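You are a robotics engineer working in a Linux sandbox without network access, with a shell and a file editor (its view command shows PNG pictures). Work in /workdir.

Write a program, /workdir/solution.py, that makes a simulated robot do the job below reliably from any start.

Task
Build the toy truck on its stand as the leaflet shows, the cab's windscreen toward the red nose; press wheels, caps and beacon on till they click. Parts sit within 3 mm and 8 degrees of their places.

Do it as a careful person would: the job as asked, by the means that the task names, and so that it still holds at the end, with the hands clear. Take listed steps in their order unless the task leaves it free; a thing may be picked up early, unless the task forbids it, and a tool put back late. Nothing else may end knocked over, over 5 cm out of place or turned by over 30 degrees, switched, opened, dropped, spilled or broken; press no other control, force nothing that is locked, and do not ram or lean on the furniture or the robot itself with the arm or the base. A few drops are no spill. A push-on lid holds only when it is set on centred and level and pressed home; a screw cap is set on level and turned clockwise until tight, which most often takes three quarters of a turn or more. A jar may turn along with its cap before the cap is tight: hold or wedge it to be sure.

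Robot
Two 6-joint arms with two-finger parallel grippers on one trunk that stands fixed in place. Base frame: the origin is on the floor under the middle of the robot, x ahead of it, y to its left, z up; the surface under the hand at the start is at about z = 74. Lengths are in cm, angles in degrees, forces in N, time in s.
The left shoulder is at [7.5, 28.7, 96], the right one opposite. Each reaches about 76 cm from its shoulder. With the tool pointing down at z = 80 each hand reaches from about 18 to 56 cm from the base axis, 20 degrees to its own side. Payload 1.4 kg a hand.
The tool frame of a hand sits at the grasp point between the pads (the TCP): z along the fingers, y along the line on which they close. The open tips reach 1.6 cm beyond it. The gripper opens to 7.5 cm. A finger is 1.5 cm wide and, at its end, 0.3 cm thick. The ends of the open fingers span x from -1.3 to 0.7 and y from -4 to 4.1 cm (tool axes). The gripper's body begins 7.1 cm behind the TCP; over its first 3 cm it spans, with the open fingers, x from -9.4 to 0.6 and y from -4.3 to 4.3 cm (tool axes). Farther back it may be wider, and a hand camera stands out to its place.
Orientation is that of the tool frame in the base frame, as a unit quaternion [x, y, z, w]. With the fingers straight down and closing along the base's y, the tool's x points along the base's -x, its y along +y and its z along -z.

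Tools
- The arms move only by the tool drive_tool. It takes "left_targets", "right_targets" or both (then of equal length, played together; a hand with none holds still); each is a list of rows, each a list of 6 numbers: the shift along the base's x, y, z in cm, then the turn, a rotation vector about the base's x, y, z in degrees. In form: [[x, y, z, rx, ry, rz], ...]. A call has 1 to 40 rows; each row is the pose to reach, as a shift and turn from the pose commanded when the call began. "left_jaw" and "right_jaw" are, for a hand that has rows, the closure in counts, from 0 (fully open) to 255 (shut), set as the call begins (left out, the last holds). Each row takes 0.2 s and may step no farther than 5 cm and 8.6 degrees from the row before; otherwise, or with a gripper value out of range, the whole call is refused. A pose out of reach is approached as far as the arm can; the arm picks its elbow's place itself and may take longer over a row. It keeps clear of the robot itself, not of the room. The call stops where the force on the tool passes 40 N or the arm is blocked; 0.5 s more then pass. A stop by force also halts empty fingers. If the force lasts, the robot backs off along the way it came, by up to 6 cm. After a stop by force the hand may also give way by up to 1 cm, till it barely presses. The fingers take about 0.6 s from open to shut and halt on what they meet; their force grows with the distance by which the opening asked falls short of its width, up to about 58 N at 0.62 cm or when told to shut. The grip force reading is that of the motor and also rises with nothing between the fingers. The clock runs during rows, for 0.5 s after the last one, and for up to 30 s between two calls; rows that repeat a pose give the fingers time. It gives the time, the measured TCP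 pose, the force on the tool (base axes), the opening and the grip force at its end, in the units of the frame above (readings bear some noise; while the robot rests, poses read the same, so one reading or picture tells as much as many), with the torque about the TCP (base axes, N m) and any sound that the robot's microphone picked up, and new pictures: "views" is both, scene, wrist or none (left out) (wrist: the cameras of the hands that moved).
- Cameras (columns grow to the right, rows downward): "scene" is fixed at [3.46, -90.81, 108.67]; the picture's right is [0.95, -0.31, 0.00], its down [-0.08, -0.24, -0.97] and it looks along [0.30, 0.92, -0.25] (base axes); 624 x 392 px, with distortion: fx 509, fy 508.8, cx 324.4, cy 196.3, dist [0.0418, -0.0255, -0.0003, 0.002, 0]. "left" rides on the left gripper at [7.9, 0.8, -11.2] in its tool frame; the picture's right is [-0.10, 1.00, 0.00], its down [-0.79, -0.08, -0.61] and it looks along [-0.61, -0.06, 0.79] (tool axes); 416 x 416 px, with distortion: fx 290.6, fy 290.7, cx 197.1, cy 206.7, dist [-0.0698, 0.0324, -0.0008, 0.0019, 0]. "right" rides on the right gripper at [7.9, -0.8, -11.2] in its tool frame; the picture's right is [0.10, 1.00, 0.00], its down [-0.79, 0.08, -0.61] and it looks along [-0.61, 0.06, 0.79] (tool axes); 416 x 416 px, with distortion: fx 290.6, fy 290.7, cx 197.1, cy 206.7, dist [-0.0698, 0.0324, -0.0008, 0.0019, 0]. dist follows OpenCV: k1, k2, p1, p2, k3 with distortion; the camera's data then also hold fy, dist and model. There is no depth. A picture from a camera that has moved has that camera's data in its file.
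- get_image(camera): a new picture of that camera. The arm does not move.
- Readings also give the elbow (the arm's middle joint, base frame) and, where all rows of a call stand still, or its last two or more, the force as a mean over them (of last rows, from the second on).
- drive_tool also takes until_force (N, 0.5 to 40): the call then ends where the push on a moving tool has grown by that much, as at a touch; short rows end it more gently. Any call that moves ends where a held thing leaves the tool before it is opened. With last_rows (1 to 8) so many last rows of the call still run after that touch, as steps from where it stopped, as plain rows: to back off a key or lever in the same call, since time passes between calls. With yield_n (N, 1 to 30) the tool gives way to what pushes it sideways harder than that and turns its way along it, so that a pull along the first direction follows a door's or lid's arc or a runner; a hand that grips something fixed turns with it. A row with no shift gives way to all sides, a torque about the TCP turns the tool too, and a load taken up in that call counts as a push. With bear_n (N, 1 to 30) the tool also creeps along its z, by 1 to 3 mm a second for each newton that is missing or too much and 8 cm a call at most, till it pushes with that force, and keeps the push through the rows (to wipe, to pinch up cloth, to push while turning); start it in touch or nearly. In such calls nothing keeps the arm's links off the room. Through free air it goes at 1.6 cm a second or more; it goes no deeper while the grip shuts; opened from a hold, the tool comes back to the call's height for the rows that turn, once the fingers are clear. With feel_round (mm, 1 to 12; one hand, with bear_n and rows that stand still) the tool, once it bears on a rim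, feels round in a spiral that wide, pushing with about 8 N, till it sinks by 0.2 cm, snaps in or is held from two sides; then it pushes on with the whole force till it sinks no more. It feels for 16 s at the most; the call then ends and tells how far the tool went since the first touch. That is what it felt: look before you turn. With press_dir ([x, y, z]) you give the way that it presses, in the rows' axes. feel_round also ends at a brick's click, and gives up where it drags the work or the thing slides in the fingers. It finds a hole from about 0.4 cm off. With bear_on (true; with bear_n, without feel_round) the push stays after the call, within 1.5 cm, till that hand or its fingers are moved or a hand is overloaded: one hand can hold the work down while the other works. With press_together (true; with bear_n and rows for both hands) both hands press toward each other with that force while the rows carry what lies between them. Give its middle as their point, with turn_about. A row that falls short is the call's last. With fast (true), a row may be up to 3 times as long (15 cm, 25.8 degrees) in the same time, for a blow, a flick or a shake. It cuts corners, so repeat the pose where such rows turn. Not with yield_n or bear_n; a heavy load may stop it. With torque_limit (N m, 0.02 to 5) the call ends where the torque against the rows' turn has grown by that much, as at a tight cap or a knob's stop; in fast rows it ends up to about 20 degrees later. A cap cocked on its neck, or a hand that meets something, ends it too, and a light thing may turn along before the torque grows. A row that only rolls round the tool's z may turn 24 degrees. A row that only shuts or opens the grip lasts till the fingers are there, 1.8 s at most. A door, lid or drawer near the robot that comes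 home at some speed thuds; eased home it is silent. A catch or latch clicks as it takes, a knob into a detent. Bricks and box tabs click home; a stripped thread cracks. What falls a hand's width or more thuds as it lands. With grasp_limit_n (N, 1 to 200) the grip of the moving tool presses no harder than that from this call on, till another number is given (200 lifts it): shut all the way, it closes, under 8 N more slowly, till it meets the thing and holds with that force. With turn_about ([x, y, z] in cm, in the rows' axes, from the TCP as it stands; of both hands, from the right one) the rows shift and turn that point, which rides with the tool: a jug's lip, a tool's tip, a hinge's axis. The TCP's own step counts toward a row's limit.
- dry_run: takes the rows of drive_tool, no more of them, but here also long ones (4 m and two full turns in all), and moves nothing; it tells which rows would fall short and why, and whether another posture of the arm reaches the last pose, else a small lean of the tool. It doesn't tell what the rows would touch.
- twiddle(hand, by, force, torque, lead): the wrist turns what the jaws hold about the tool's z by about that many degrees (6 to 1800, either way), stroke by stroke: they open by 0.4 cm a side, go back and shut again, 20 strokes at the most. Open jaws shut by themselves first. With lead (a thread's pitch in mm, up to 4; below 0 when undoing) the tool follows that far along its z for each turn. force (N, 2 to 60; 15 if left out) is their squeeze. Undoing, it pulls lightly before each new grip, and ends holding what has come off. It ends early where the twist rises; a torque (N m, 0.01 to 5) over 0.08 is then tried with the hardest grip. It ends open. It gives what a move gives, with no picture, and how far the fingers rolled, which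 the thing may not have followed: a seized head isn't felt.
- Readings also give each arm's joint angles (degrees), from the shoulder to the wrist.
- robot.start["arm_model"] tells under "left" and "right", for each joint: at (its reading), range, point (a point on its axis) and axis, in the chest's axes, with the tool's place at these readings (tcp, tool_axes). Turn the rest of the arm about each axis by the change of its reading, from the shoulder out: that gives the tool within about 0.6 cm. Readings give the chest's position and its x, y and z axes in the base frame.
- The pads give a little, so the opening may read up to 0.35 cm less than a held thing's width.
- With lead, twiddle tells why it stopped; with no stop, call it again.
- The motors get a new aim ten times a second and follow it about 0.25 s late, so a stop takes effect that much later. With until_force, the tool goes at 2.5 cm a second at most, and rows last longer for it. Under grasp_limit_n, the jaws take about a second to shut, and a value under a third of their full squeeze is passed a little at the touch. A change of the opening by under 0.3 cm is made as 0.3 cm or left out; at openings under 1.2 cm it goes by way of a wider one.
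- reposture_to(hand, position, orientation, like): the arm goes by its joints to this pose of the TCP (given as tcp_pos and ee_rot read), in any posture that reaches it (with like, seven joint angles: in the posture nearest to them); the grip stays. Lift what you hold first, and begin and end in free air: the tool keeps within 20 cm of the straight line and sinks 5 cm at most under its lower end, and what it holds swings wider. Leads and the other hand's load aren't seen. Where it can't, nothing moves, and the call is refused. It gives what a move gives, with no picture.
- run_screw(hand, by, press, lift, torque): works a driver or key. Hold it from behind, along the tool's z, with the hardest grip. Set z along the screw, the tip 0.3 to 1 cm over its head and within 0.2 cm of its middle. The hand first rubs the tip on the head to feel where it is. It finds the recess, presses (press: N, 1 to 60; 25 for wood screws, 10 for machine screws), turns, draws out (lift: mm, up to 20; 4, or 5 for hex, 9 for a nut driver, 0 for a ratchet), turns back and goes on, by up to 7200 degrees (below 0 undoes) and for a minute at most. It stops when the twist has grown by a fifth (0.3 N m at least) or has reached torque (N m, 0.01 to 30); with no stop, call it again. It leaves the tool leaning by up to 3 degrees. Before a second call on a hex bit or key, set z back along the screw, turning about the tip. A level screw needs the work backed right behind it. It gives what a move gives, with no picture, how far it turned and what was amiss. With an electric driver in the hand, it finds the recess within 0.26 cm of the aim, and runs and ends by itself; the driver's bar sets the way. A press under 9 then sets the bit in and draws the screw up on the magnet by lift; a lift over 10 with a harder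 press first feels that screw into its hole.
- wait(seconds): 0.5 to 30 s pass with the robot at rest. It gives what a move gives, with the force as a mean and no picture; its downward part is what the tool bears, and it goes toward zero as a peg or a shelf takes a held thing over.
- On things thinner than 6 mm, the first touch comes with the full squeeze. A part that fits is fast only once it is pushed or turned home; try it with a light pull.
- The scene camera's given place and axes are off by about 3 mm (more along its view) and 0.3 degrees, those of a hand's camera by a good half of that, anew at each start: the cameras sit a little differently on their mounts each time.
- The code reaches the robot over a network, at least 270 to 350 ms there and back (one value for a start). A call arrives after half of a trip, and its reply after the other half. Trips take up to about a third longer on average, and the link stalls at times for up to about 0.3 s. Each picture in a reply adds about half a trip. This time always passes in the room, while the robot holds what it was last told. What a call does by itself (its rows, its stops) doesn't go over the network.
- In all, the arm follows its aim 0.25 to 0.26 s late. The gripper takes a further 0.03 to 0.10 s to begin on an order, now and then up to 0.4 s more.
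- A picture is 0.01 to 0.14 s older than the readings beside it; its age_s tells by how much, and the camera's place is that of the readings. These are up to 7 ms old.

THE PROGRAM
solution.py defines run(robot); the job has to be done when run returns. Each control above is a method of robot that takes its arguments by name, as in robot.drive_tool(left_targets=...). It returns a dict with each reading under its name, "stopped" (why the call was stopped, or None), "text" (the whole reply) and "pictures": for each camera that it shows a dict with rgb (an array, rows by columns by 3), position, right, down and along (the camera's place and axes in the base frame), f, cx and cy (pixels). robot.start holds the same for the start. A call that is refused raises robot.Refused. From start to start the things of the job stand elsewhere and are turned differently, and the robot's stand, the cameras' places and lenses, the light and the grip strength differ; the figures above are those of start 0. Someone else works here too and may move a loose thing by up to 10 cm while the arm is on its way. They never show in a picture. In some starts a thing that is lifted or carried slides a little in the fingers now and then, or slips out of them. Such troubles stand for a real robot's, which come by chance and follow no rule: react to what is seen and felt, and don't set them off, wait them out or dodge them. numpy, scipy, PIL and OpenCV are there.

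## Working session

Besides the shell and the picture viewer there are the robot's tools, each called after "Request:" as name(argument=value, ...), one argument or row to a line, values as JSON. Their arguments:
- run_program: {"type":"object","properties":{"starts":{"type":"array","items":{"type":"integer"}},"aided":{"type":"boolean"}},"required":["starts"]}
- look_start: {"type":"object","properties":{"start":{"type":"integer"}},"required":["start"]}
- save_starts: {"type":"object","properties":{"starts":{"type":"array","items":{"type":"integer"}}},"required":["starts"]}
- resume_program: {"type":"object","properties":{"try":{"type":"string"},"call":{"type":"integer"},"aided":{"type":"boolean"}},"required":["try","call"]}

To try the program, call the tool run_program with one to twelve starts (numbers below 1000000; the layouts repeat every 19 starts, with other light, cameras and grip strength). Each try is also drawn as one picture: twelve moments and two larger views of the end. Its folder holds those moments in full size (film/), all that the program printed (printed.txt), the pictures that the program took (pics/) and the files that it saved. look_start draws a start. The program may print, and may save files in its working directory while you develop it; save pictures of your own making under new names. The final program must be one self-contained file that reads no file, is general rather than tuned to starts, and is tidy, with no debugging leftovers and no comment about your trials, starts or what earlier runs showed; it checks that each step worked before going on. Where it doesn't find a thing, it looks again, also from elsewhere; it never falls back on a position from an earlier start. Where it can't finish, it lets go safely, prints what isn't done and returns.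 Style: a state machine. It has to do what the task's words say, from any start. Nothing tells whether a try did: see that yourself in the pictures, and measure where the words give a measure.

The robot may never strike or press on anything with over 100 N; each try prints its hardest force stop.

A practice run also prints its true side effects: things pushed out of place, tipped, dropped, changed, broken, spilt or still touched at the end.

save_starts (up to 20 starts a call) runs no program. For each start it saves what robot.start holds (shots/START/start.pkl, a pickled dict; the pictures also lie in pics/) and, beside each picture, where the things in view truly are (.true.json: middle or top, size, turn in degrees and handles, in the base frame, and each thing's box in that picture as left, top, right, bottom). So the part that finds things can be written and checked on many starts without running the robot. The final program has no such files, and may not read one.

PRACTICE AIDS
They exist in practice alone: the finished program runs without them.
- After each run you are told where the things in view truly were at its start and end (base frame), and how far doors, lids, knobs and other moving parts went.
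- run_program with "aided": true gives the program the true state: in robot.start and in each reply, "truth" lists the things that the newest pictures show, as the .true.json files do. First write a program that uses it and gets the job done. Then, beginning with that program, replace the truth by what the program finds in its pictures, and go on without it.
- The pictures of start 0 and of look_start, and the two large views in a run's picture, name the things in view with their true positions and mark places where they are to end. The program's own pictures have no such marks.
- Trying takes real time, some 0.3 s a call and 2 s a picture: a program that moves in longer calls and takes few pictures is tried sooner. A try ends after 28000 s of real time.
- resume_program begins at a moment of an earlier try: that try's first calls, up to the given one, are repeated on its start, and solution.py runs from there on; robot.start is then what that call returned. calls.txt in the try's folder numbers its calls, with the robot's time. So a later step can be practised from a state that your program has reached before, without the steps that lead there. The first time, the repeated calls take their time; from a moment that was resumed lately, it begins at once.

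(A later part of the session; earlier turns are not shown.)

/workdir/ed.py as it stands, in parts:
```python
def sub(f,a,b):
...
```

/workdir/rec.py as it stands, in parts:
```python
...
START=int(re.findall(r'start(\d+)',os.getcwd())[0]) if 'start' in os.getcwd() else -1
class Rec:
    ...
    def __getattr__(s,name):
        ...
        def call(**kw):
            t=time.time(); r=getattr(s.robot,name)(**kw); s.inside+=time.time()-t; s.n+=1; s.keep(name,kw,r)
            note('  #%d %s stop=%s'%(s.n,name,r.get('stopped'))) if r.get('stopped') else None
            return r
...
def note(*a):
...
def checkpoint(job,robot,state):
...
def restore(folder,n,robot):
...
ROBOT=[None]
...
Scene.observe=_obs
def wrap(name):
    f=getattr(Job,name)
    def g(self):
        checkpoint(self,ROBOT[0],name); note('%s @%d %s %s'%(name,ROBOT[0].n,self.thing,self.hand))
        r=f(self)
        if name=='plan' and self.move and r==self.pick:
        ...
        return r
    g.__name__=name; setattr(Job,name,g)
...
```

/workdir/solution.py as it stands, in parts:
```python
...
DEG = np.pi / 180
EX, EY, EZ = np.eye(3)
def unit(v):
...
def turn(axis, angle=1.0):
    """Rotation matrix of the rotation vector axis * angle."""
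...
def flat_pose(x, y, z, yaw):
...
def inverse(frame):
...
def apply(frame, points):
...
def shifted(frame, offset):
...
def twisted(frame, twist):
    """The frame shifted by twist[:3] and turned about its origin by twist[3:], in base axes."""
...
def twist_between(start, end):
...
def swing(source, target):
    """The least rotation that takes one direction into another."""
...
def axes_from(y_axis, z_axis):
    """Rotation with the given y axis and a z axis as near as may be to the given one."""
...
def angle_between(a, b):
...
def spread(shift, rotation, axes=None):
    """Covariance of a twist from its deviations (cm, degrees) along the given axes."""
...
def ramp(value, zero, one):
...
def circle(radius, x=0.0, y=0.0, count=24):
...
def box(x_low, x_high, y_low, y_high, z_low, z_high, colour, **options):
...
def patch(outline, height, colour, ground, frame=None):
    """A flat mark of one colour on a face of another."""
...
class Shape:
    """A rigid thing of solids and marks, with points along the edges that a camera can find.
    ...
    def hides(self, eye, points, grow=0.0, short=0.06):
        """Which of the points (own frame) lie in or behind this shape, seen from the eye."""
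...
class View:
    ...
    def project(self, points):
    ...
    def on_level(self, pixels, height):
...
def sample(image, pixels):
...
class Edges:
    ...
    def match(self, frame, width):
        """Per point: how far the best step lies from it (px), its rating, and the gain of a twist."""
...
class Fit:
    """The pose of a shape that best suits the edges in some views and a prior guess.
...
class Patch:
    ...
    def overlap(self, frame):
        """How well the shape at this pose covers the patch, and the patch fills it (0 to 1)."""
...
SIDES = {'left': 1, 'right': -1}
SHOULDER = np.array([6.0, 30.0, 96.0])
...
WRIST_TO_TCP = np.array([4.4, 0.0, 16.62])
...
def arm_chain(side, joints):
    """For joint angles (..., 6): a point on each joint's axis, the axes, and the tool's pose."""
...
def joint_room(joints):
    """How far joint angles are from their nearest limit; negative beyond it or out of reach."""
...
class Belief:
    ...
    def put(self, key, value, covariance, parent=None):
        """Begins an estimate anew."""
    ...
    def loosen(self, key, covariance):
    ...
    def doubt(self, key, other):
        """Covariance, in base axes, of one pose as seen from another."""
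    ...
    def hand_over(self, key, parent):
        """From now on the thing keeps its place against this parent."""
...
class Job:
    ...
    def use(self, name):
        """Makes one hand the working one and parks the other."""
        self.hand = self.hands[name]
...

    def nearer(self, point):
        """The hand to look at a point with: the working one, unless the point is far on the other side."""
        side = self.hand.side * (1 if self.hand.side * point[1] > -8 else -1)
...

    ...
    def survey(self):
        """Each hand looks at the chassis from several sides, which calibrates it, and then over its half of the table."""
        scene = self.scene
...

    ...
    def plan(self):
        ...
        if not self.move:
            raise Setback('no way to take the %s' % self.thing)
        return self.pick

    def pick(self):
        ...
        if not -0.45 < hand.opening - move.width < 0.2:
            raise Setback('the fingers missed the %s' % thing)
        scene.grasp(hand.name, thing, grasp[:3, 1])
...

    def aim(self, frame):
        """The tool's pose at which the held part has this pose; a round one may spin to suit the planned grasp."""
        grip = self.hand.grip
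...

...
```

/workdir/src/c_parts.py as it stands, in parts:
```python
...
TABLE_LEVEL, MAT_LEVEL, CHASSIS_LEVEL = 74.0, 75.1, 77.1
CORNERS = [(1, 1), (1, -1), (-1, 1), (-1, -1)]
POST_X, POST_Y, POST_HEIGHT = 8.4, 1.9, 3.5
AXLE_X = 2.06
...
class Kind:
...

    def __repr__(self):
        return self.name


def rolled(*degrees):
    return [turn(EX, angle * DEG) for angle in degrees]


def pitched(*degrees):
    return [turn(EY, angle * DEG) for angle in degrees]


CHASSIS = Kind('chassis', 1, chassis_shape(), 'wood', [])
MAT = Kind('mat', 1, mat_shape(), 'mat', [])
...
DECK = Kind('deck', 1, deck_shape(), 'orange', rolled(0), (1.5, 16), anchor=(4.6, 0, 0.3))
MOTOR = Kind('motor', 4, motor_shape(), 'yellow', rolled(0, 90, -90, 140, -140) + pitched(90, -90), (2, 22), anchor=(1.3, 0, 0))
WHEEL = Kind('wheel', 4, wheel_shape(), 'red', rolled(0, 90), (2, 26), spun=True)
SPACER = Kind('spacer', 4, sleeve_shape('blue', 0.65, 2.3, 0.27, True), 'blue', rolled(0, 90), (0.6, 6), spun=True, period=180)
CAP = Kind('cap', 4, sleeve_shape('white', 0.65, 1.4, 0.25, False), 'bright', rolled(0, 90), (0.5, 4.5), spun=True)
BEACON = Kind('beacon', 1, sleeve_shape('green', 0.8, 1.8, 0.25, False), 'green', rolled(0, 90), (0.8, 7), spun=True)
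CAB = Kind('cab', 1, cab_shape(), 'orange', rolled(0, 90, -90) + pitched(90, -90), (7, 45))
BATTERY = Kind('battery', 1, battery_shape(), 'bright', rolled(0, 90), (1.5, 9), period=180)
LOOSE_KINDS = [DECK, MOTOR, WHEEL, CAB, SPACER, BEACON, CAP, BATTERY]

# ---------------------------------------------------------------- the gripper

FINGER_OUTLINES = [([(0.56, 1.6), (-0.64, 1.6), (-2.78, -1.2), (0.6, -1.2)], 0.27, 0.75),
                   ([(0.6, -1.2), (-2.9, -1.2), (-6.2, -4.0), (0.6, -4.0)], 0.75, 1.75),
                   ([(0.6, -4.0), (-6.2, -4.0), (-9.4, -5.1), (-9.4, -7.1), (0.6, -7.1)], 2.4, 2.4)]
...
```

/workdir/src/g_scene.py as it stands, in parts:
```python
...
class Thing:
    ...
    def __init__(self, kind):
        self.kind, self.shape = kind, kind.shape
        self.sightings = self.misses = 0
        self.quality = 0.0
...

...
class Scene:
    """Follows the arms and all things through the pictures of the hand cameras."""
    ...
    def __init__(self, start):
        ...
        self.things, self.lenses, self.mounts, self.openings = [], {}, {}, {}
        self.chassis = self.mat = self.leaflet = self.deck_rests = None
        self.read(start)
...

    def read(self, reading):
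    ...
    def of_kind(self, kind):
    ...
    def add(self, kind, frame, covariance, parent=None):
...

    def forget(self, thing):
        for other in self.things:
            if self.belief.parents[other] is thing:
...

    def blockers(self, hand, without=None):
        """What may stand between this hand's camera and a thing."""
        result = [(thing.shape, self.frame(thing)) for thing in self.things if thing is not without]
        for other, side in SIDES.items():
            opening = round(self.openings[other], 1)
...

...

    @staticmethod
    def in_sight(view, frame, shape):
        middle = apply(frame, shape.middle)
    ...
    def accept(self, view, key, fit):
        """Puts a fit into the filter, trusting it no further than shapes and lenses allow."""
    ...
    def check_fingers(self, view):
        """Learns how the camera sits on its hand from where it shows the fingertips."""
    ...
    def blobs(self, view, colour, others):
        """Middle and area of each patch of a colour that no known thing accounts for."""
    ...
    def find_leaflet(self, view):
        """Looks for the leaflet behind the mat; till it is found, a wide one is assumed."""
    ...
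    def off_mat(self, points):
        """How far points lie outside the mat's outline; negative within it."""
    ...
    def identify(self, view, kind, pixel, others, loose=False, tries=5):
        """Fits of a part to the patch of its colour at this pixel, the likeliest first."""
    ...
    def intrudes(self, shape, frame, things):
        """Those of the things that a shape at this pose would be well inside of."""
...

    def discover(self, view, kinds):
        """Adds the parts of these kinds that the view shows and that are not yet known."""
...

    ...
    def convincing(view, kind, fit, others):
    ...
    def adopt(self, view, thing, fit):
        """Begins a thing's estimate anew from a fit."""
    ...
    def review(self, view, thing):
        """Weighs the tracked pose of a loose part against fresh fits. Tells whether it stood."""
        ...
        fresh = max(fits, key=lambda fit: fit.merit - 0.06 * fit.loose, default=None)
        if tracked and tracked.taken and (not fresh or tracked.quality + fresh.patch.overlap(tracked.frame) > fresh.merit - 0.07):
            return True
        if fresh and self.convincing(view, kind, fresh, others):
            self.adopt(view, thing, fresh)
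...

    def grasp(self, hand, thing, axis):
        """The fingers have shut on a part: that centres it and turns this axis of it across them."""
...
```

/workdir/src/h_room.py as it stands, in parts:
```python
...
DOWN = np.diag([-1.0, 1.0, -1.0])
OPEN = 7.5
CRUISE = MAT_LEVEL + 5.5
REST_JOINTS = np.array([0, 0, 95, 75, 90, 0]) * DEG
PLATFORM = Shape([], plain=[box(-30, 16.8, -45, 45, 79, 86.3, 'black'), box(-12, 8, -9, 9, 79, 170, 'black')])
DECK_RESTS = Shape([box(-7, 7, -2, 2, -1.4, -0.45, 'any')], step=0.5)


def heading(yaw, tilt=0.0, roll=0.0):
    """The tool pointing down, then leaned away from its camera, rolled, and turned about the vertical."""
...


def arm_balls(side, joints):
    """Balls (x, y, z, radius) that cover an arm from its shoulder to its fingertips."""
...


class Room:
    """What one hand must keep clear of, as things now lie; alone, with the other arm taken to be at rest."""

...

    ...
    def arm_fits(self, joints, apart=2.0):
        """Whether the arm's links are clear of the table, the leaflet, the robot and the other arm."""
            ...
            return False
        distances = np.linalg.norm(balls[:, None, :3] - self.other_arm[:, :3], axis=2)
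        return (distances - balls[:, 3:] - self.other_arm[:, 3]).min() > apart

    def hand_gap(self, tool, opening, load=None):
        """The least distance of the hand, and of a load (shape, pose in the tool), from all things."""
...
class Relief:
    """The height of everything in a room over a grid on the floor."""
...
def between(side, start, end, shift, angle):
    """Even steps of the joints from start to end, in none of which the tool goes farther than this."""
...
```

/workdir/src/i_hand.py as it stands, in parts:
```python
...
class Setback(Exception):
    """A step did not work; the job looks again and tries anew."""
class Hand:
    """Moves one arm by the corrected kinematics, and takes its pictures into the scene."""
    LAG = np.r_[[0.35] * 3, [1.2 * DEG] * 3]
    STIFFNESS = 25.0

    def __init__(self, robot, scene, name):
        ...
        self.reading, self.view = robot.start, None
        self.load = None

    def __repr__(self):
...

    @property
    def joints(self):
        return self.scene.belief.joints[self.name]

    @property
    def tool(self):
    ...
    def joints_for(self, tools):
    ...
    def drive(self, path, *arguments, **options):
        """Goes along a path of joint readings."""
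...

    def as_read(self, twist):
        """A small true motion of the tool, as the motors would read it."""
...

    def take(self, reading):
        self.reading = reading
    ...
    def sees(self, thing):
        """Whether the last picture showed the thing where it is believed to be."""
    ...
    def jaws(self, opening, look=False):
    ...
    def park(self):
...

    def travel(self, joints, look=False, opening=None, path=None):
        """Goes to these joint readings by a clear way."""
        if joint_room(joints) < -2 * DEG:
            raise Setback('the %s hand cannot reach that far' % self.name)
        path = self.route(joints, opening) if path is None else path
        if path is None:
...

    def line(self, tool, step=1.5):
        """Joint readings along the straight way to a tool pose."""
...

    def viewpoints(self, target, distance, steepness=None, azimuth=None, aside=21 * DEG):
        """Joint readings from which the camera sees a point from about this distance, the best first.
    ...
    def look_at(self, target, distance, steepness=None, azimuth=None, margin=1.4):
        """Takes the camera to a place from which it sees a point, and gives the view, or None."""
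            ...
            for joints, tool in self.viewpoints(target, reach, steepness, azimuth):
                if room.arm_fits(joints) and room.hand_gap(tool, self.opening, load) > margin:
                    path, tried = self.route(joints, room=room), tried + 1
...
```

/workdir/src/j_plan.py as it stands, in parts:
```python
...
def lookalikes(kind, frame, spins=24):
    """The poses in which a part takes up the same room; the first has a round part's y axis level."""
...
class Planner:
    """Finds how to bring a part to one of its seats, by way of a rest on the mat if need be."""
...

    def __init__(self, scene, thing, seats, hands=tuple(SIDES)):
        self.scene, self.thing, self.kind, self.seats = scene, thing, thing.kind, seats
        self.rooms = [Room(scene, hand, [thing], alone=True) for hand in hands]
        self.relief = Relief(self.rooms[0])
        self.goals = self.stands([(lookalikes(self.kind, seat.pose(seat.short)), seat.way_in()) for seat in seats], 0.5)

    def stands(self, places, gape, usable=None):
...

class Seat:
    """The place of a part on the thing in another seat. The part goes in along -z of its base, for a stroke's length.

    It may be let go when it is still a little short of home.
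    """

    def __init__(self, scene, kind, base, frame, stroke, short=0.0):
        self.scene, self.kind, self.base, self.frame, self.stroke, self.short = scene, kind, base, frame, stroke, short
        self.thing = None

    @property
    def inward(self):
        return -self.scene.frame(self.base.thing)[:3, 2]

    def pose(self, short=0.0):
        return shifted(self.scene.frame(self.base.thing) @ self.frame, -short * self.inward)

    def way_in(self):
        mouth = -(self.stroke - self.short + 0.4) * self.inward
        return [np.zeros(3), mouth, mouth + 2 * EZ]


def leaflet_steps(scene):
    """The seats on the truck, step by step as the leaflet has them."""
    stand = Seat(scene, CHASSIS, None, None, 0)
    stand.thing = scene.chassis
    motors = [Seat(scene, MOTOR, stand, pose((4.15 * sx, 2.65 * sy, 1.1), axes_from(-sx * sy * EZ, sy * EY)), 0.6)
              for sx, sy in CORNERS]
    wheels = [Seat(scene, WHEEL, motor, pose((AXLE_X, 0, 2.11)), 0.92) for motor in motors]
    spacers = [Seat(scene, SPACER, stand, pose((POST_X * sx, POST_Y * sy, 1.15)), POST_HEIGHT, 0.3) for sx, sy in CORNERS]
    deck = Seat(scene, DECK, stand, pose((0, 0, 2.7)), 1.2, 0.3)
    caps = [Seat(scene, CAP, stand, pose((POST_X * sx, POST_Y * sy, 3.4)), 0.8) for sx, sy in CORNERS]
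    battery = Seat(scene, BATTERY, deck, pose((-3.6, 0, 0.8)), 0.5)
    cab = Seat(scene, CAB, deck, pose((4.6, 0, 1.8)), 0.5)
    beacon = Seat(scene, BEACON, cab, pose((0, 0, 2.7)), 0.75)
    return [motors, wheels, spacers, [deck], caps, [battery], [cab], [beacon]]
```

```bash
cd /workdir; cp -r src src_bak1; cat > /tmp/p.py <<'EOF'
from ed import *
# ---- hand
sub('i_hand.py',"    STIFFNESS = 25.0\n","""    FRICTION = np.array([0.04, 0.3, 0.28, 0.28, 0.1, 0.15]) * DEG
    STIFFNESS = np.array([7, 7.5, 6, 0.25, 0.22, 0.18]) / DEG
""")
sub('i_hand.py',"        self.load = None\n","        self.load, self.lead = None, np.zeros(6)\n")
sub('i_hand.py','''    @property
    def force(self):
        return np.array(self.reading[self.name + '_ft_force'])

''','')
between('i_hand.py','    def as_read(','    def take(','''    def take_slack(self, direction):
        """Sets the lead that the joints need against their friction while the tool goes this way."""
        tool = self.tool
        change = self.joints_for(tool) - self.joints_for(shifted(tool, -0.7 * direction))
        self.lead = np.clip(np.nan_to_num(change) / 2, -self.FRICTION, self.FRICTION)

    def approach(self, tool, direction, run=0.7, sway=0.0, **options):
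        """Comes to a pose with a run-up, so that friction holds each joint back as it did the last time."""
        run_up = sway * unit(np.cross(tool[:3, 3] - SHOULDER * [1, self.side, 1], EZ)) - run * direction
        path = self.reachable([shifted(tool, share * run_up) for share in (1, 0.6, 0.3, 0)])
        path = np.concatenate([self.line(shifted(tool, run_up)), path])
        if not self.drive(path + self.lead, touching=True, **options):
            raise Setback('the %s hand was held up' % self.name)
        self.lead = np.clip(self.lead + 0.8 * (path[-1] - self.joints), -2 * DEG, 2 * DEG)

    def advance(self, tool, step=0.3, **options):
        """Goes on in the way of the last approach; what it meets is pushed only by the give of the joints."""
        return self.drive(self.line(tool, step) + self.lead, touching=True, **options)

    def give(self, joints, point, force):
        """How far the joints give when the hand pushes with this force (N) at a point in the tool frame."""
        points, axes, tool = arm_chain(self.side, joints)
        return np.cross(axes, apply(tool, point) - points) @ force / 100 / self.STIFFNESS

    def push(self, tool, point, force):
        """Holds a pose while the force builds up, and then lets the force go again. Tells whether it clicked."""
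        joints = self.reachable([tool])[0]
        shares = np.r_[np.linspace(0, 1, 9), 1, 1, np.linspace(1, 0, 6)][:, None]
        self.drive(joints + self.lead + shares * self.give(joints, point, force), touching=True)
        return self.clicked

''')
between('i_hand.py','    def line(self','    def viewpoints','''    def reachable(self, tools):
        path = self.joints_for(np.array(tools))
        if joint_room(path).min() < -3 * DEG:
            raise Setback('the %s hand cannot reach that far' % self.name)
        return path

    def line(self, tool, step=1.5):
        """Joint readings along the straight way to a tool pose."""
        start = self.tool
        change = twist_between(start, tool)
        count = int(np.ceil(max(np.linalg.norm(change[:3]) / step, np.linalg.norm(change[3:]) / (5 * DEG), 1e-6)))
        return self.reachable([twisted(start, change * (k + 1) / count) for k in range(count)])

    def rise(self, height=3.5, **options):
        """Lifts the hand straight up, as far as it reaches."""
        path = self.joints_for(np.array([shifted(self.tool, up * EZ) for up in np.arange(0.35, height + 0.1, 0.7)]))
        return self.drive([self.joints, *path[joint_room(path) > -3 * DEG]], **options)

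''')
sub('i_hand.py','''    def travel(self, joints, look=False, opening=None, path=None):
        """Goes to these joint readings by a clear way."""
        if joint_room(joints) < -2 * DEG:
            raise Setback('the %s hand cannot reach that far' % self.name)
''','''    def reach(self, tool, **options):
        self.travel(self.reachable([tool])[0], **options)

    def travel(self, joints, look=False, opening=None, path=None):
        """Goes to these joint readings by a clear way."""
''')
sub('i_hand.py',"                if room.arm_fits(joints) and room.hand_gap","                if room.in_view(tool, target) and room.arm_fits(joints) and room.hand_gap")
# ---- room
sub('h_room.py','''        distances = np.linalg.norm(balls[:, None, :3] - self.other_arm[:, :3], axis=2)
        return (distances - balls[:, 3:] - self.other_arm[:, 3]).min() > apart
''','''        mount = [[*(SHOULDER * [1, self.side, 1] + up * EZ), 6.5] for up in (-8, -4, 0, 3)]
        return ball_gap(balls, self.other_arm) > apart and ball_gap(balls[15:], np.r_[mount, balls[:5]]) > apart / 2

    def in_view(self, tool, point):
        """Whether neither the robot nor the leaflet stands between the hand's camera and a point."""
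        eye = apply(tool, self.scene.mounts[self.hand][:3, 3])
        return not any(shape.hides(apply(inverse(frame), eye), apply(inverse(frame), [point]), 0.7, 3)[0]
                       for shape, frame in self.walls)
''')
sub('h_room.py','''class Room:
''','''def ball_gap(some, others):
    return (np.linalg.norm(some[:, None, :3] - others[:, :3], axis=2) - some[:, 3:] - others[:, 3]).min()


class Room:
''')
sub('h_room.py',"PLATFORM = Shape([], plain=[box(-30, 16.8, -45, 45, 79, 86.3, 'black'), box(-12, 8, -9, 9, 79, 170, 'black')])\n","")
sub('c_parts.py',"\n# ---------------------------------------------------------------- the gripper\n\n","\n# ---------------------------------------------------------------- the robot's own parts\n\nPLATFORM = Shape([], plain=[box(-30, 16.8, -45, 45, 79, 86.3, 'black'), box(-12, 8, -9, 9, 79, 170, 'black')])\n")
between('h_room.py','def heading(','def arm_balls','')
# ---- scene
sub('g_scene.py',"        result = [(thing.shape, self.frame(thing)) for thing in self.things if thing is not without]\n","        result = [(PLATFORM, np.eye(4))] + [(thing.shape, self.frame(thing)) for thing in self.things if thing is not without]\n")
sub('g_scene.py',"        self.chassis = self.mat =","        self.hints = []\n        self.chassis = self.mat =")
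sub('g_scene.py',"    def forget(self, thing):\n","""    def hint(self, kind, point):
        \"\"\"Notes a place where a part of this kind may be.\"\"\"
        if all(other is not kind or np.linalg.norm(point - place) > 2.5 for other, place in self.hints):
            self.hints.append((kind, point))

    def forget(self, thing):
        self.hint(thing.kind, self.frame(thing)[:3, 3])
""")
between('g_scene.py','    def discover(','    @staticmethod\n    def convincing','''    def discover(self, view, kinds, keen=False):
        """Adds the parts of these kinds that the view shows and that are not yet known; if keen, in odd poses too."""
        for kind in kinds:
            others = self.blockers(view.hand)
            masks = [item for item in others if item[0] is not MAT.shape]
            for pixel, area in self.blobs(view, kind.colour, masks):
                point = view.on_level(pixel, MAT_LEVEL + 1)
                distance = np.linalg.norm(point - view.camera[:3, 3])
                size = area * (distance / view.lens.f) ** 2
                if distance > 42 or self.off_mat(point) > 25 or not kind.sizes[0] < size < kind.sizes[1]:
                    continue
                fits = self.identify(view, kind, pixel, others)[:1]
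                if keen:
                    fits += self.identify(view, kind, pixel, others, loose=True)[:1]
                fit = next((fit for fit in fits if self.convincing(view, kind, fit, others)
                            and not self.intrudes(kind.shape, fit.frame, self.things)), None)
                if fit:
                    thing = self.add(kind, fit.guess, fit.own)
                    self.adopt(view, thing, fit)
                    for other in [other for other in self.things if not other.sure and other.shape.radius < kind.shape.radius]:
                        if self.intrudes(other.shape, self.frame(other), [thing]):
                            self.forget(other)
                    others = self.blockers(view.hand)
                elif fits and fits[0].merit > 0.8 and not keen:
                    self.hint(kind, fits[0].frame[:3, 3])

''')
sub('g_scene.py','''        if tracked and tracked.taken and (not fresh or tracked.quality + fresh.patch.overlap(tracked.frame) > fresh.merit - 0.07):
            return True
''','''        if tracked and tracked.taken and (not fresh or thing.kind.apart(fresh.frame, tracked.frame) < 0.35
                                          or tracked.quality + fresh.patch.overlap(tracked.frame) > fresh.merit - 0.07):
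            return True
''')
sub('g_scene.py','''    def grasp(self''','''    def relocate(self, view, thing, doubt):
        """Seeks a thing that may have moved by about this much (base axes). Tells whether it was found."""
        guess, others = self.frame(thing), self.blockers(view.hand, thing)
        twists = np.random.default_rng(0).multivariate_normal(np.zeros(6), doubt, 16) * (np.arange(16) > 0)[:, None]
        wide = doubt + self.belief.doubt(thing, (view.hand, 'camera'))
        fits = [Fit(thing.shape, guess, wide, [view], others, (6, 3, 1.5, 0.9), twisted(guess, twist)) for twist in twists]
        fit = max(fits, key=lambda fit: fit.support * (0.5 + fit.quality) * np.exp(-0.01 * fit.surprise))
        fit.taken = fit.quality > self.GOOD and fit.support > 6 and fit.surprise < 25
        if fit.taken:
            axes = np.kron(np.eye(2), self.frame(self.belief.parents[thing])[:3, :3])
            self.belief.loosen(thing, axes.T @ doubt @ axes)
            self.accept(view, thing, fit)
            view.fits[thing] = fit
        return fit.taken

    def check_ends(self, view, thing):
        """Looks for the hole in the end of a round part that faces the camera, and turns the estimate over if need be.

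        Tells whether that end could be seen well enough.
        """
        frame, reach = self.frame(thing), thing.shape.half[2]
        facing = unit(view.camera[:3, 3] - frame[:3, 3]) @ frame[:3, 2]
        spots = [np.c_[circle(radius, count=10), np.full(10, np.sign(facing) * reach)] for radius in (0.08, 0.5)]
        points = apply(frame, np.concatenate(spots))
        if abs(facing) < 0.4 or not view.sees(points, self.blockers(view.hand, thing)).all():
            return False
        light = sample(view.smooth, view.project(points)[None])[0].max(axis=1)
        if (np.median(light[:10]) < 0.72 * np.median(light[10:])) == (facing > 0):
            self.belief.values[thing] = self.belief.values[thing] @ pose(rotation=turn(EX, np.pi))
        return True

    def grasp(self''')
sub('c_parts.py','''    def __repr__(self):
        return self.name
''','''    def __repr__(self):
        return self.name

    def apart(self, frame, other):
        """How far two poses are from taking up the same room."""
        if self.spun:
            return (np.linalg.norm(frame[:3, 3] - other[:3, 3])
                    + self.shape.radius * np.linalg.norm(np.cross(frame[:3, 2], other[:3, 2])))
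        twists = [twist_between(frame @ flat_pose(0, 0, 0, angle * DEG), other) for angle in range(0, 360, self.period)]
        return min(np.linalg.norm(twist[:3]) + self.shape.radius * np.linalg.norm(twist[3:]) / 2 for twist in twists)
''')
# ---- plan
sub('j_plan.py','''    def __init__(self, scene, thing, seats, hands=tuple(SIDES)):
        self.scene, self.thing, self.kind, self.seats = scene, thing, thing.kind, seats
        self.rooms = [Room(scene, hand, [thing], alone=True) for hand in hands]
        self.relief = Relief(self.rooms[0])
        self.goals = self.stands([(lookalikes(self.kind, seat.pose(seat.short)), seat.way_in()) for seat in seats], 0.5)
''','''    def __init__(self, scene, thing, seats, failures=0):
        self.scene, self.thing, self.kind, self.seats = scene, thing, thing.kind, seats
        self.rooms = [Room(scene, hand, [thing], alone=True) for hand in SIDES]
        self.relief = Relief(self.rooms[0])
        self.goals = self.stands([(lookalikes(self.kind, seat.pose(seat.short)), seat.way_in()) for seat in seats], 0.5)
        chance = np.random.default_rng(failures)
        for goal in self.goals:
            goal.costs += min(0.3 * failures, 1.5) * chance.random((len(goal.costs), 1), np.float32)
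            goal.costs += min(0.3 * failures, 1.5) * chance.random(goal.costs.shape[1], np.float32)
            goal.best = np.minimum.reduceat(goal.costs, goal.bounds[:-1], axis=0)
''')
between('j_plan.py','class Seat:','    @property\n    def inward','''class Seat:
    """The place of a part on the thing in another seat. The part goes in along -z of its base.

    These are distances from home: it meets the mouth at stroke, is first pushed toward probe, is known
    to be in below entered, and may be let go at short.
    """

    WAYS = {CHASSIS: (0, 0, 0, 0), MOTOR: (0.6, -0.15, 0.3, 0), WHEEL: (0.92, -0.4, 0.42, 0.2), SPACER: (3.5, 2.7, 3.0, 0.3),
            DECK: (1.2, 0.4, 0.7, 0.2), CAP: (0.8, 0.05, 0.5, 0.2), BATTERY: (0.5, -0.15, 0.25, 0),
            CAB: (0.5, -0.15, 0.25, 0), BEACON: (0.75, 0.0, 0.47, 0.2)}

    def __init__(self, scene, kind, base, frame):
        self.scene, self.kind, self.base, self.frame = scene, kind, base, frame
        self.stroke, self.probe, self.entered, self.short = self.WAYS[kind]
        self.push_fit = kind in (WHEEL, CAP, BEACON)
        self.thing, self.done = None, False

''')
between('j_plan.py','    def way_in(self):',None,'''    def way_in(self):
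        mouth = -(self.stroke - self.short + 1.0) * self.inward
        return [np.zeros(3), mouth, mouth + 1.5 * EZ]

    def holds(self, frame):
        """Whether a part at this pose is in the seat, if not yet pressed home."""
        home = self.pose()
        offset = frame[:3, 3] - home[:3, 3]
        short = -offset @ self.inward
        if self.kind.spun:
            tilt = np.arcsin(min(np.linalg.norm(np.cross(frame[:3, 2], home[:3, 2])), 1))
        else:
            tilt = min(np.linalg.norm(twist_between(alike, home)[3:]) for alike in lookalikes(self.kind, frame))
        loose = self.push_fit and not self.done
        return (np.linalg.norm(offset + short * self.inward) < (0.4 if loose else 0.27) and short < (0.65 if loose else 0.22)
                and tilt < (15 if loose else 9 if self.kind.spun else 5) * DEG)


def leaflet_steps(scene):
    """The seats on the truck, step by step as the leaflet has them."""
    stand = Seat(scene, CHASSIS, None, None)
    stand.thing = scene.chassis
    motors = [Seat(scene, MOTOR, stand, pose((4.15 * sx, 2.65 * sy, 1.1), axes_from(-sx * sy * EZ, sy * EY)))
              for sx, sy in CORNERS]
    wheels = [Seat(scene, WHEEL, motor, pose((AXLE_X, 0, 2.11))) for motor in motors]
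    spacers = [Seat(scene, SPACER, stand, pose((POST_X * sx, POST_Y * sy, 1.15))) for sx, sy in CORNERS]
    deck = Seat(scene, DECK, stand, pose((0, 0, 2.7)))
    caps = [Seat(scene, CAP, stand, pose((POST_X * sx, POST_Y * sy, 3.4))) for sx, sy in CORNERS]
    battery = Seat(scene, BATTERY, deck, pose((-3.6, 0, 0.8)))
    cab = Seat(scene, CAB, deck, pose((4.6, 0, 1.8)))
    beacon = Seat(scene, BEACON, cab, pose((0, 0, 2.7)))
    return [motors, wheels, spacers, [deck], caps, [battery], [cab], [beacon]]


FINGERTIPS = np.array([-0.04, 0, 1.6])


def squeezing_poses(seat):
    """Poses of the tool, with costs, from which its fingers press a wheel and its motor together."""
    motor = seat.scene.frame(seat.base.thing)
    for sense, lean in product((1, -1), np.arange(-60, 61, 5) * DEG):
        rotation = axes_from(sense * motor[:3, 2], -EZ) @ turn(EY, lean)
        tips = apply(motor, (AXLE_X, 0, 1.1)) + (0.3 - 0.4 * abs(lean)) * rotation[:, 2]
        yield pose(tips - rotation @ FINGERTIPS, rotation), abs(lean)


def pressing_poses(seat):
    """Poses of the tool, with costs, in which its shut fingertips rest on top of a part."""
    top = apply(seat.pose(seat.short), (0, 0, seat.kind.shape.half[2]))
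    for yaw, lean, roll in product(np.arange(0, 360, 15) * DEG, np.arange(-40, 41, 10) * DEG, np.arange(-30, 31, 10) * DEG):
        rotation = turn(EZ, yaw) @ turn(EX, roll) @ turn(EY, lean) @ DOWN
        corner = FINGERTIPS - np.array([0.6, 0.27, 0]) * np.clip(8 * rotation[2], -1, 1)
        yield pose(top - rotation @ corner, rotation), 0.5 * np.hypot(lean, roll) + 0.1 * np.hypot(*(rotation @ (WRIST_TO_TCP + 5 * EZ))[:2])


def best_pose(scene, poses, opening, without, working):
    """The hand and the pose, out of these, that are clear of everything and cost least."""
    tools, costs = (np.array(column) for column in zip(*poses))
    ranked = []
    for hand in SIDES:
        room = Room(scene, hand, without, alone=True)
        free = np.minimum(*(joint_room(scene.belief.joints_for(hand, tools + pose(up * EZ) - np.eye(4))) for up in (0, 3)))
        totals = costs + ramp(free, 16 * DEG, 0) + 0.3 * (hand != working)
        ranked += [(totals[index], room, tools[index]) for index in np.flatnonzero(free > 0)]
    best = np.inf, None, None
    for total, room, tool in sorted(ranked, key=lambda item: item[0]):
        if total < best[0] and room.arm_fits(scene.belief.joints_for(room.hand, tool)):
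            gap = min(room.hand_gap(shifted(tool, up * EZ), opening) for up in (0, 1.5, 3))
            if gap > 0.03 and total + ramp(gap, 0.4, 0) < best[0]:
                best = total + ramp(gap, 0.4, 0), room.hand, tool
    if not best[1]:
        raise Setback('no room to press the part home')
    return best[1:]
''')
EOF
PYTHONPATH=. python3 /tmp/p.py
cat > src/k_job.py <<'EOF'

# ---------------------------------------------------------------- the job

class Job:
    """A state machine: each state is a method that gives the next one, and a setback leads to recover."""

    SURVEY = [(13, -15), (15, 3), (31, 6), (29, -14), (44, -13), (44, 5)]
    SEARCH = [(0, 0), (0, -9), (-7, 3), (7, 3), (-7, -3), (7, -3)]
    PECKS = [(0, 0), (0, 0), (0, 1), (0, -1), (1, 0), (-1, 0), (0, 2), (0, -2), (1, 1), (-1, -1), (1, -1), (-1, 1)]
    PATIENCE = 12

    def __init__(self, robot):
        self.scene = Scene(robot.start)
        self.hands = {name: Hand(robot, self.scene, name) for name in SIDES}
        self.hand = self.hands['right']
        self.steps, self.failures, self.sweeps = [], 0, 0
        self.seats = self.seat = self.thing = self.move = self.spin = None
        for hand in self.hands.values():
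            hand.take(robot.start)
            self.scene.check_fingers(hand.view)

    def run(self, state):
        while state:
            try:
                state = state()
            except Setback as setback:
                print('Setback: %s.' % setback)
                self.failures += 1
                state = self.recover if self.failures < self.PATIENCE + 3 else None

    # ------------------------------------------------------------ helpers

    def use(self, name):
        """Makes one hand the working one and parks the other."""
        for hand in self.hands.values():
            if hand.name != name:
                self.hand = hand
                hand.park()
        self.hand = self.hands[name]
        return self.hand

    def nearer(self, point):
        """The hand to look at a point with: the working one, unless the point is far on the other side."""
        side = self.hand.side * (1 if self.hand.side * point[1] > -8 else -1)
        return self.use('left' if side > 0 else 'right')

    def wanted(self):
        """The kinds of which not all parts are known."""
        return [kind for kind in LOOSE_KINDS if sum(thing.sure for thing in self.scene.of_kind(kind)) < kind.count]

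    def glance(self, point, distance, steepness, azimuth=None, kinds=None, keen=False):
        view = self.hand.look_at(point, distance, steepness * DEG, None if azimuth is None else azimuth * DEG)
        if view:
            self.scene.check_fingers(view)
            if not self.scene.leaflet:
                self.scene.find_leaflet(view)
            self.scene.discover(view, self.wanted() if kinds is None else kinds, keen)
        return view

    def bearing(self, point):
        """The direction, in degrees, from the working arm's shoulder to a point."""
        return np.arctan2(point[1] - self.hand.side * SHOULDER[1], point[0] - SHOULDER[0]) / DEG

    def loose(self):
        return [thing for thing in self.scene.of_kind(self.seats[0].kind) if not thing.fitted]

    def aim(self, frame):
        """The tool's pose at which the held part has this pose; a round one may spin to suit the planned grasp."""
        grip = self.hand.grip
        if self.thing.kind.spun:
            planned = inverse(self.move.grasp)
            grip = pose(grip[:3, 3], swing(planned[:3, 2], grip[:3, 2]) @ planned[:3, :3])
        return frame @ inverse(grip)

    def before(self, short, offset=0.0):
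        """The tool's pose with the held part this far short of its seat."""
        return self.aim(shifted(self.seat.pose(short) @ self.spin, offset))

    def slipped_out(self):
        return self.hand.opening < self.move.width - 0.45

    def watch_load(self):
        """Follows the held part in the last picture, in case it has slid in the fingers."""
        hand = self.hand
        if self.slipped_out():
            raise Setback('the %s slipped out of the fingers' % self.thing)
        fit = hand.view.fits.get(self.thing)
        if fit and fit.expected > 8 and (not fit.taken or fit.surprise > 12):
            self.scene.relocate(hand.view, self.thing, spread([0.25, 0.01, 0.25], [1, 10, 1], hand.tool[:3, :3]))

    def allow_slip(self):
        self.scene.belief.loosen(self.thing, spread([0.05, 0.002, 0.05], [0.2, 2, 0.2]))

    def let_go(self, parent, doubt, frame=None):
        """Opens the fingers and lifts the hand; the part is expected to stay, or to settle in the given pose."""
        hand, belief = self.hand, self.scene.belief
        belief.hand_over(self.thing, parent)
        if frame is not None:
            belief.put(self.thing, inverse(self.scene.frame(parent)) @ frame, np.zeros((6, 6)), parent)
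        belief.loosen(self.thing, doubt)
        hand.load = None
        hand.jaws(min(self.move.width + 0.6, OPEN))
        hand.rise(look=True)

    def vacate(self, seat):
        """Takes a seat, and all that rests on its part, to be empty again."""
        for other in sum(self.steps, []):
            if other.base is seat and other.thing:
                self.vacate(other)
        self.scene.belief.hand_over(seat.thing, None)
        seat.thing.fitted = seat.thing.sure = seat.done = False
        seat.thing = None

    def sits(self, seat, views=3):
        """Looks, from more than one side if need be, whether a part is in its seat."""
        scene, thing = self.scene, seat.thing
        for azimuth in (None, 50, -50, 0)[:views + 1]:
            if azimuth is not None:
                point = scene.frame(thing)[:3, 3]
                self.nearer(point)
                scene.belief.loosen(thing, spread(0.05, 1.5))
                if not self.glance(point, 17, 60, self.bearing(point) + azimuth, []):
                    continue
                if not self.hand.sees(thing):
                    scene.relocate(self.hand.view, thing, spread(0.3, 10))
            if self.hand.sees(thing) and seat.holds(scene.frame(thing)):
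                return True
        return False

    # ------------------------------------------------------------ finding things

    def find_chassis(self):
        for name, point in (('right', (45, -3)), ('left', (50, 3)), ('right', (38, -10)), ('left', (40, 8))):
            view = self.use(name).look_at(np.r_[point, CHASSIS_LEVEL], 36, 68 * DEG, 0)
            if view and self.scene.find_chassis(view):
                self.steps = leaflet_steps(self.scene)
                return self.survey
        return self.finish

    def survey(self):
        """Each hand looks at the chassis from several sides, which calibrates it, and then over its half of the table."""
        scene = self.scene
        for name in ('right', 'left'):
            side = self.use(name).side
            for distance, steepness, azimuth in ((28, 68, -20), (22, 50, -60), (22, 45, 10), (20, 70, -90)):
                self.glance(scene.frame(scene.chassis)[:3, 3], distance, steepness, side * azimuth, [])
            self.glance(apply(scene.frame(scene.chassis), (0, -14, 0)), 26, 75, 0)
            for along, across in self.SURVEY:
                self.glance(apply(scene.frame(scene.mat), (-side * along, across, 0)), 27, 72, 0)
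        for deck in scene.of_kind(DECK):
            scene.deck_rests = inverse(scene.frame(scene.chassis)) @ scene.frame(deck)
        return self.choose

    def choose(self):
        """Takes up the first step of the leaflet that is not done."""
        self.seats = next(filter(None, ([seat for seat in step if not seat.done] for step in self.steps)), None)
        if not self.seats or self.failures >= self.PATIENCE:
            return self.finish
        for seat in self.seats:
            if seat.thing:
                self.seat, self.thing = seat, seat.thing
                return self.check
        if not self.loose():
            return self.search
        self.thing = max(self.loose(), key=lambda thing: thing.quality + 0.1 * min(thing.sightings, 3) - 0.3 * thing.troubles)
        return self.study

    def search(self):
        """Looks for a missing part: first where there was a sign of one, then all over the table."""
        scene, kind = self.scene, self.seats[0].kind
        points = [point for other, point in reversed(scene.hints) if other is kind]
        scene.hints = [hint for hint in scene.hints if hint[0] is not kind]
        views = [(point, distance, azimuth) for point in points for distance, azimuth in ((26, 0), (19, 60))]
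        for side in sorted((1, -1), key=lambda side: side != self.hand.side) if not points else ():
            for along, across in [(0, -12), (5, 8)] + self.SURVEY:
                offset = np.array(self.SEARCH[self.sweeps % len(self.SEARCH)])
                views.append((apply(scene.frame(scene.mat), (*(offset + (-side * along, across)), 0)), 24, (50, -50, 0)[self.sweeps % 3]))
        for point, distance, azimuth in views:
            self.nearer(point)
            self.glance(point, distance, 70, self.bearing(point) + azimuth, [kind], keen=bool(points))
            if self.loose():
                for rest in points[1:]:
                    scene.hint(kind, rest)
                return self.choose
        if points:
            return self.search
        self.sweeps += 1
        self.failures += 2
        return self.choose

    def study(self):
        """Looks closely at the part till two pictures agree on it and, if it has a hole, on which end that is."""
        scene, thing = self.scene, self.thing
        self.nearer(scene.frame(thing)[:3, 3])
        for azimuth in (-40, 40, -90, 90, 0):
            frame = scene.frame(thing)
            bearing, steepness = self.bearing(frame[:3, 3]) + azimuth, 62
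            if thing.kind in HOLLOW and abs(frame[2, 2]) < 0.6 and azimuth:
                along = np.arctan2(frame[1, 2], frame[0, 2]) / DEG
                bearing, steepness = bearing + (along - bearing + 90) % 180 - 90, 45
            view = self.glance(frame[:3, 3], 19, steepness, bearing)
            if thing not in scene.things:
                return self.choose
            if view and scene.review(view, thing) and (thing.kind not in HOLLOW or scene.check_ends(view, thing)):
                thing.sure = True
                return self.plan
            if thing.misses > 1:
                break
        scene.forget(thing)
        raise Setback('the %s is not to be seen clearly' % thing)

    def plan(self):
        self.move = Planner(self.scene, self.thing, self.seats, self.failures).plan()
        if not self.move:
            self.thing.troubles += 1
            raise Setback('no way to take the %s' % self.thing)
        self.seat = self.move.seat
        return self.pick

    # ------------------------------------------------------------ carrying

    def pick(self):
        scene, thing, move = self.scene, self.thing, self.move
        scene.belief.values[thing] = scene.belief.values[thing] @ inverse(scene.frame(thing)) @ move.source
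        hand = self.use(move.hand)
        hand.reach(shifted(scene.frame(thing) @ move.grasp, 3.5 * EZ), look=True, opening=move.opening)
        if thing not in scene.things or thing.misses:
            return self.study if thing in scene.things else self.choose
        hand.take_slack(-EZ)
        hand.approach(shifted(scene.frame(thing) @ move.grasp, 1.3 * EZ), -EZ, 2.0, look=True)
        if thing not in scene.things:
            raise Setback('the %s is gone' % thing)
        hand.approach(scene.frame(thing) @ move.grasp, -EZ, 1.3)
        hand.jaws(0)
        if not -0.45 < hand.opening - move.width < 0.2:
            hand.jaws(move.opening)
            thing.troubles += 1
            scene.belief.loosen(thing, spread(0.5, 15))
            raise Setback('the fingers missed the %s' % thing)
        scene.grasp(hand.name, thing, move.grasp[:3, 1])
        hand.load = thing
        hand.rise(look=True)
        self.watch_load()
        return self.bring if move.seat else self.put_down

    def put_down(self):
        """Sets the part down on the mat, to take it again in a better way."""
        hand, target = self.hand, self.move.target
        self.allow_slip()
        hand.reach(self.aim(shifted(target, 2 * EZ)), look=True)
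        self.watch_load()
        hand.take_slack(-EZ)
        hand.advance(self.aim(target), 0.5)
        self.let_go(None, spread(0.2, 10))
        return self.study if self.thing in self.scene.things else self.choose

    def bring(self):
        """Carries the part to a point above the mouth of its seat."""
        hand, seat = self.hand, self.seat
        self.spin = inverse(seat.pose(seat.short)) @ self.move.target
        self.allow_slip()
        hand.reach(shifted(self.before(seat.stroke + 1.0), 1.5 * EZ), look=True)
        self.watch_load()
        hand.take_slack(seat.inward)
        return self.insert

    def line_up(self, offset):
        """Brings the part up to the mouth, again and again, till the pictures show it in line."""
        hand, seat = self.hand, self.seat
        for attempt in range(5):
            hand.approach(self.before(seat.stroke + 0.3, offset), seat.inward, sway=0.2, look=True)
            self.watch_load()
            error = twist_between(hand.tool, self.before(seat.stroke + 0.3, offset))
            shape = self.thing.shape
            points = apply(self.scene.frame(self.thing), -shape.half[2:, None] * EZ if self.thing.kind.spun else shape.corners)
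            misses = np.cross(error[:3] + np.cross(error[3:], points - hand.tool[:3, 3]), seat.inward)
            if np.linalg.norm(misses, axis=1).max() < 0.05 + 0.004 * shape.radius + 0.015 * attempt:
                break

    def insert(self):
        """Feels for the mouth with light pushes, a little aside each time, and slides the part in."""
        hand, seat, scene = self.hand, self.seat, self.scene
        across = scene.frame(seat.base.thing)[:3, :2]
        for peck in self.PECKS:
            offset = across @ peck * 0.1
            self.line_up(offset)
            hand.advance(self.before(seat.probe, offset))
            left = (scene.frame(self.thing)[:3, 3] - seat.pose()[:3, 3]) @ -seat.inward
            aside = np.linalg.norm((scene.frame(self.thing)[:3, 3] - seat.pose()[:3, 3]) @ across)
            if left < seat.entered and aside < 0.4 and not self.slipped_out():
                if seat.probe > seat.short:
                    hand.advance(self.before(seat.short, offset), 0.6)
                return self.release
            hand.advance(self.before(seat.stroke + 0.6, offset), 0.6)
            self.allow_slip()
            if seat.kind is WHEEL:
                scene.belief.loosen(seat.base.thing, spread(0.06, 1.5))
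        raise Setback('the %s does not go in' % self.thing)

    def release(self):
        hand, seat, thing = self.hand, self.seat, self.thing
        seat.thing, thing.fitted = thing, True
        if seat.kind is WHEEL:
            hand.advance(shifted(hand.tool, 0.15 * seat.inward))
            self.scene.belief.loosen(seat.base.thing, spread(0.08, 2))
        self.let_go(seat.base.thing, spread(0.1, 3), seat.pose(seat.short * seat.push_fit) @ self.spin)
        return self.check

    def check(self):
        """Makes sure by sight that the part sits in its seat."""
        seat = self.seat
        if not self.sits(seat):
            self.vacate(seat)
            raise Setback('the %s does not sit in its place' % self.thing)
        if seat.push_fit and not seat.done:
            return self.squeeze if seat.kind is WHEEL else self.press
        seat.done, self.failures, self.sweeps = True, 0, 0
        return self.choose

    # ------------------------------------------------------------ pressing home

    def come_down(self, poses, opening, without):
        """Brings a hand to just above the best of these poses, and gives that pose in the frame of the seat's base."""
        scene, base = self.scene, self.seat.base.thing
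        name, tool = best_pose(scene, poses, opening, without, self.hand.name)
        local = inverse(scene.frame(base)) @ tool
        hand = self.use(name)
        hand.reach(shifted(tool, 3 * EZ), look=True, opening=opening)
        hand.take_slack(-EZ)
        hand.approach(shifted(scene.frame(base) @ local, 1.2 * EZ), -EZ, 1.8, look=True)
        return local

    def squeeze(self):
        """Presses a wheel onto its axle between the fingers, so that nothing pushes on the truck."""
        scene, seat = self.scene, self.seat
        local = self.come_down(squeezing_poses(seat), 5.2, [seat.thing, seat.base.thing])
        hand = self.hand
        hand.approach(scene.frame(seat.base.thing) @ local, -EZ, 1.2)
        hand.jaws(0)
        clicked = hand.clicked
        hand.jaws(5.0)
        scene.belief.loosen(seat.base.thing, spread(0.08, 2))
        return self.pressed(clicked)

    def press(self):
        """Presses a cap or the beacon down with the shut fingertips."""
        scene, seat = self.scene, self.seat
        local = self.come_down(pressing_poses(seat), 0, [seat.thing])
        hand, tool = self.hand, scene.frame(seat.base.thing) @ local
        hand.approach(shifted(tool, 0.4 * EZ), -EZ, 0.8)
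        hand.advance(tool)
        return self.pressed(any(hand.push(shifted(tool, -0.1 * EZ), FINGERTIPS, -force * EZ) for force in (18, 30)))

    def pressed(self, clicked):
        seat = self.seat
        if clicked:
            seat.done = True
            self.scene.belief.put(seat.thing, seat.frame, spread(0.04, 1), seat.base.thing)
        self.hand.rise(look=True)
        if not clicked:
            raise Setback('the %s did not click' % self.thing)
        return self.check

    # ------------------------------------------------------------ setbacks and the end

    def recover(self):
        """Backs off, and gets the hand empty: a held part goes back to where it was taken."""
        hand, scene = self.hand, self.scene
        if hand.load and self.slipped_out():
            scene.forget(hand.load)
            hand.load = None
        if hand.tool[2, 3] < CRUISE + 4:
            hand.rise(2.8)
        if not hand.load:
            return self.choose if self.steps else self.find_chassis
        self.thing.troubles += 1
        self.move.target = shifted(self.move.source, 0.1 * EZ)
        return self.put_down

    def finish(self):
        """Takes the hands away, and tells what is not done."""
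        for step in self.steps:
            if not all(seat.done for seat in step):
                print('Not done: %d of %d, %s.' % (sum(not seat.done for seat in step), len(step), step[0].kind))
        if not self.steps:
            print('Not done: the chassis was not found.')
        for hand in self.hands.values():
            hand.park()
        return None
EOF
cat > /tmp/p.py <<'EOF'
from ed import *
sub('g_scene.py',"self.sightings = self.misses = 0","self.sightings = self.misses = self.troubles = 0")
sub('c_parts.py',"BEACON, CAP, BATTERY]\n","BEACON, CAP, BATTERY]\nHOLLOW = [WHEEL, CAP, BEACON]\n")
sub('j_plan.py',"kind in (WHEEL, CAP, BEACON)","kind in HOLLOW")
s=open('/workdir/rec.py').read()
a=s.index('def wrap(name):')
s=s[:a]+'''def extra(r): return ' | '.join(l for l in r['text'].split('\\n') if not re.match(r'(left|right|chest|clock|head|stops so|taken)',l) or 'out of reach' in l)[:200]
def offs(job):
    seat=job.seat; F=job.scene.frame(job.thing); S=seat.pose()@job.spin; B=job.scene.frame(seat.base.thing)[:3,:3]
    tw=twist_between(S,F); r=job.hand.reading; h=job.hand.name
    ang=angle_between(F[:3,2],S[:3,2])/DEG if job.thing.kind.spun else B.T@tw[3:]/DEG
    return '#%d off %s ang %s F %s w %.2f %s'%(ROBOT[0].n,B.T@tw[:3],np.round(ang,1),(B.T@np.array(r[h+'_ft_force'])).round(0),r[h+'_grip_width'],extra(r))
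STATES='survey choose search study plan pick put_down bring insert release check squeeze press recover finish'.split()
def wrap(name):
    f=getattr(Job,name)
    def g(self):
        if name not in ('choose','plan','release'): checkpoint(self,ROBOT[0],name)
        note('%s @%d %s %s'%(name,ROBOT[0].n,self.thing,self.hand))
        if name=='release': note('  I in',offs(self))
        try: r=f(self)
        except Setback as e: note('  SETBACK @%d %s: %s'%(ROBOT[0].n,name,e)); raise
        if name=='plan' and self.move and r==self.pick:
            m=self.move; note('  move',self.thing,m.hand,'w',m.width,'cost %.1f'%m.cost,'z',(m.source@m.grasp)[:3,2],(m.target@m.grasp)[:3,2],'from',m.source[:3,3].round(1),'to',m.target[:3,3].round(1),'seat' if m.seat else 'rest')
        if name=='check': note('  I sits',self.thing,offs(self))
        return r
    g.__name__=name; setattr(Job,name,g)
def after(cls,name,fn):
    f=getattr(cls,name)
    def g(self,*a,**k):
        r=f(self,*a,**k); fn(self,r,*a); return r
    setattr(cls,name,g)
JOB=[None]
after(Job,'line_up',lambda s,r,o:note('  I mouth',s.thing,offs(s)))
after(Hand,'advance',lambda s,r,*a:note('  I   adv',offs(JOB[0])) if s.load and JOB[0].seat and JOB[0].spin is not None else None)
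after(Hand,'push',lambda s,r,*a:note('  I push #%d'%ROBOT[0].n,r,a[2],s.tool[:3,3]-a[0][:3,3],extra(s.reading)))
after(Hand,'jaws',lambda s,r,*a:note('  I jaws #%d'%ROBOT[0].n,s.opening,extra(s.reading)) if a[0]==0 else None)
after(Scene,'relocate',lambda s,r,v,t,d:note('  relocate',t,r))
def start_job(robot,resume=None,limit=1500,prepare=None):
    r=Rec(robot); ROBOT[0]=r; r.limit=limit
    for s in STATES: wrap(s)
    try:
        if resume: job,state=restore('/workdir/runs/'+resume[0],resume[1],r); state=resume[2] if len(resume)>2 else state
        else: job,state=Job(r),'find_chassis'
        JOB[0]=job
        if prepare: prepare(job)
        job.run(getattr(job,state))
    except Exception: print(traceback.format_exc()[-400:]); note(traceback.format_exc())
    print('calls',r.n,'real %.0f cpu %.0f'%(time.time()-r.t0,time.process_time()))
'''
s=s.replace("            t=time.time(); r=getattr","            if s.n>=s.limit or os.path.exists('/workdir/STOP'): raise RuntimeError('dev limit')\n            t=time.time(); r=getattr")
open('/workdir/rec.py','w').write(s)
EOF
PYTHONPATH=. python3 /tmp/p.py
cat > e2.py <<'EOF'
Job.PATIENCE=3
_survey=Job.survey
def survey(self):
    r=_survey(self)
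    if START in (12,7): self.steps=[[self.steps[k][i]] for i in ((2,3,0,1) if START==12 else (0,1,2,3)) for k in (0,1)]
    else: self.steps=self.steps[2:]
    return r
Job.survey=survey
def run(robot): start_job(robot,limit=420)
EOF
python3 build.py rec.py e2.py; python3 -m pyflakes solution.py 2>&1 | head
```

```text
2522 lines
python3.13: No module named pyflakes
```

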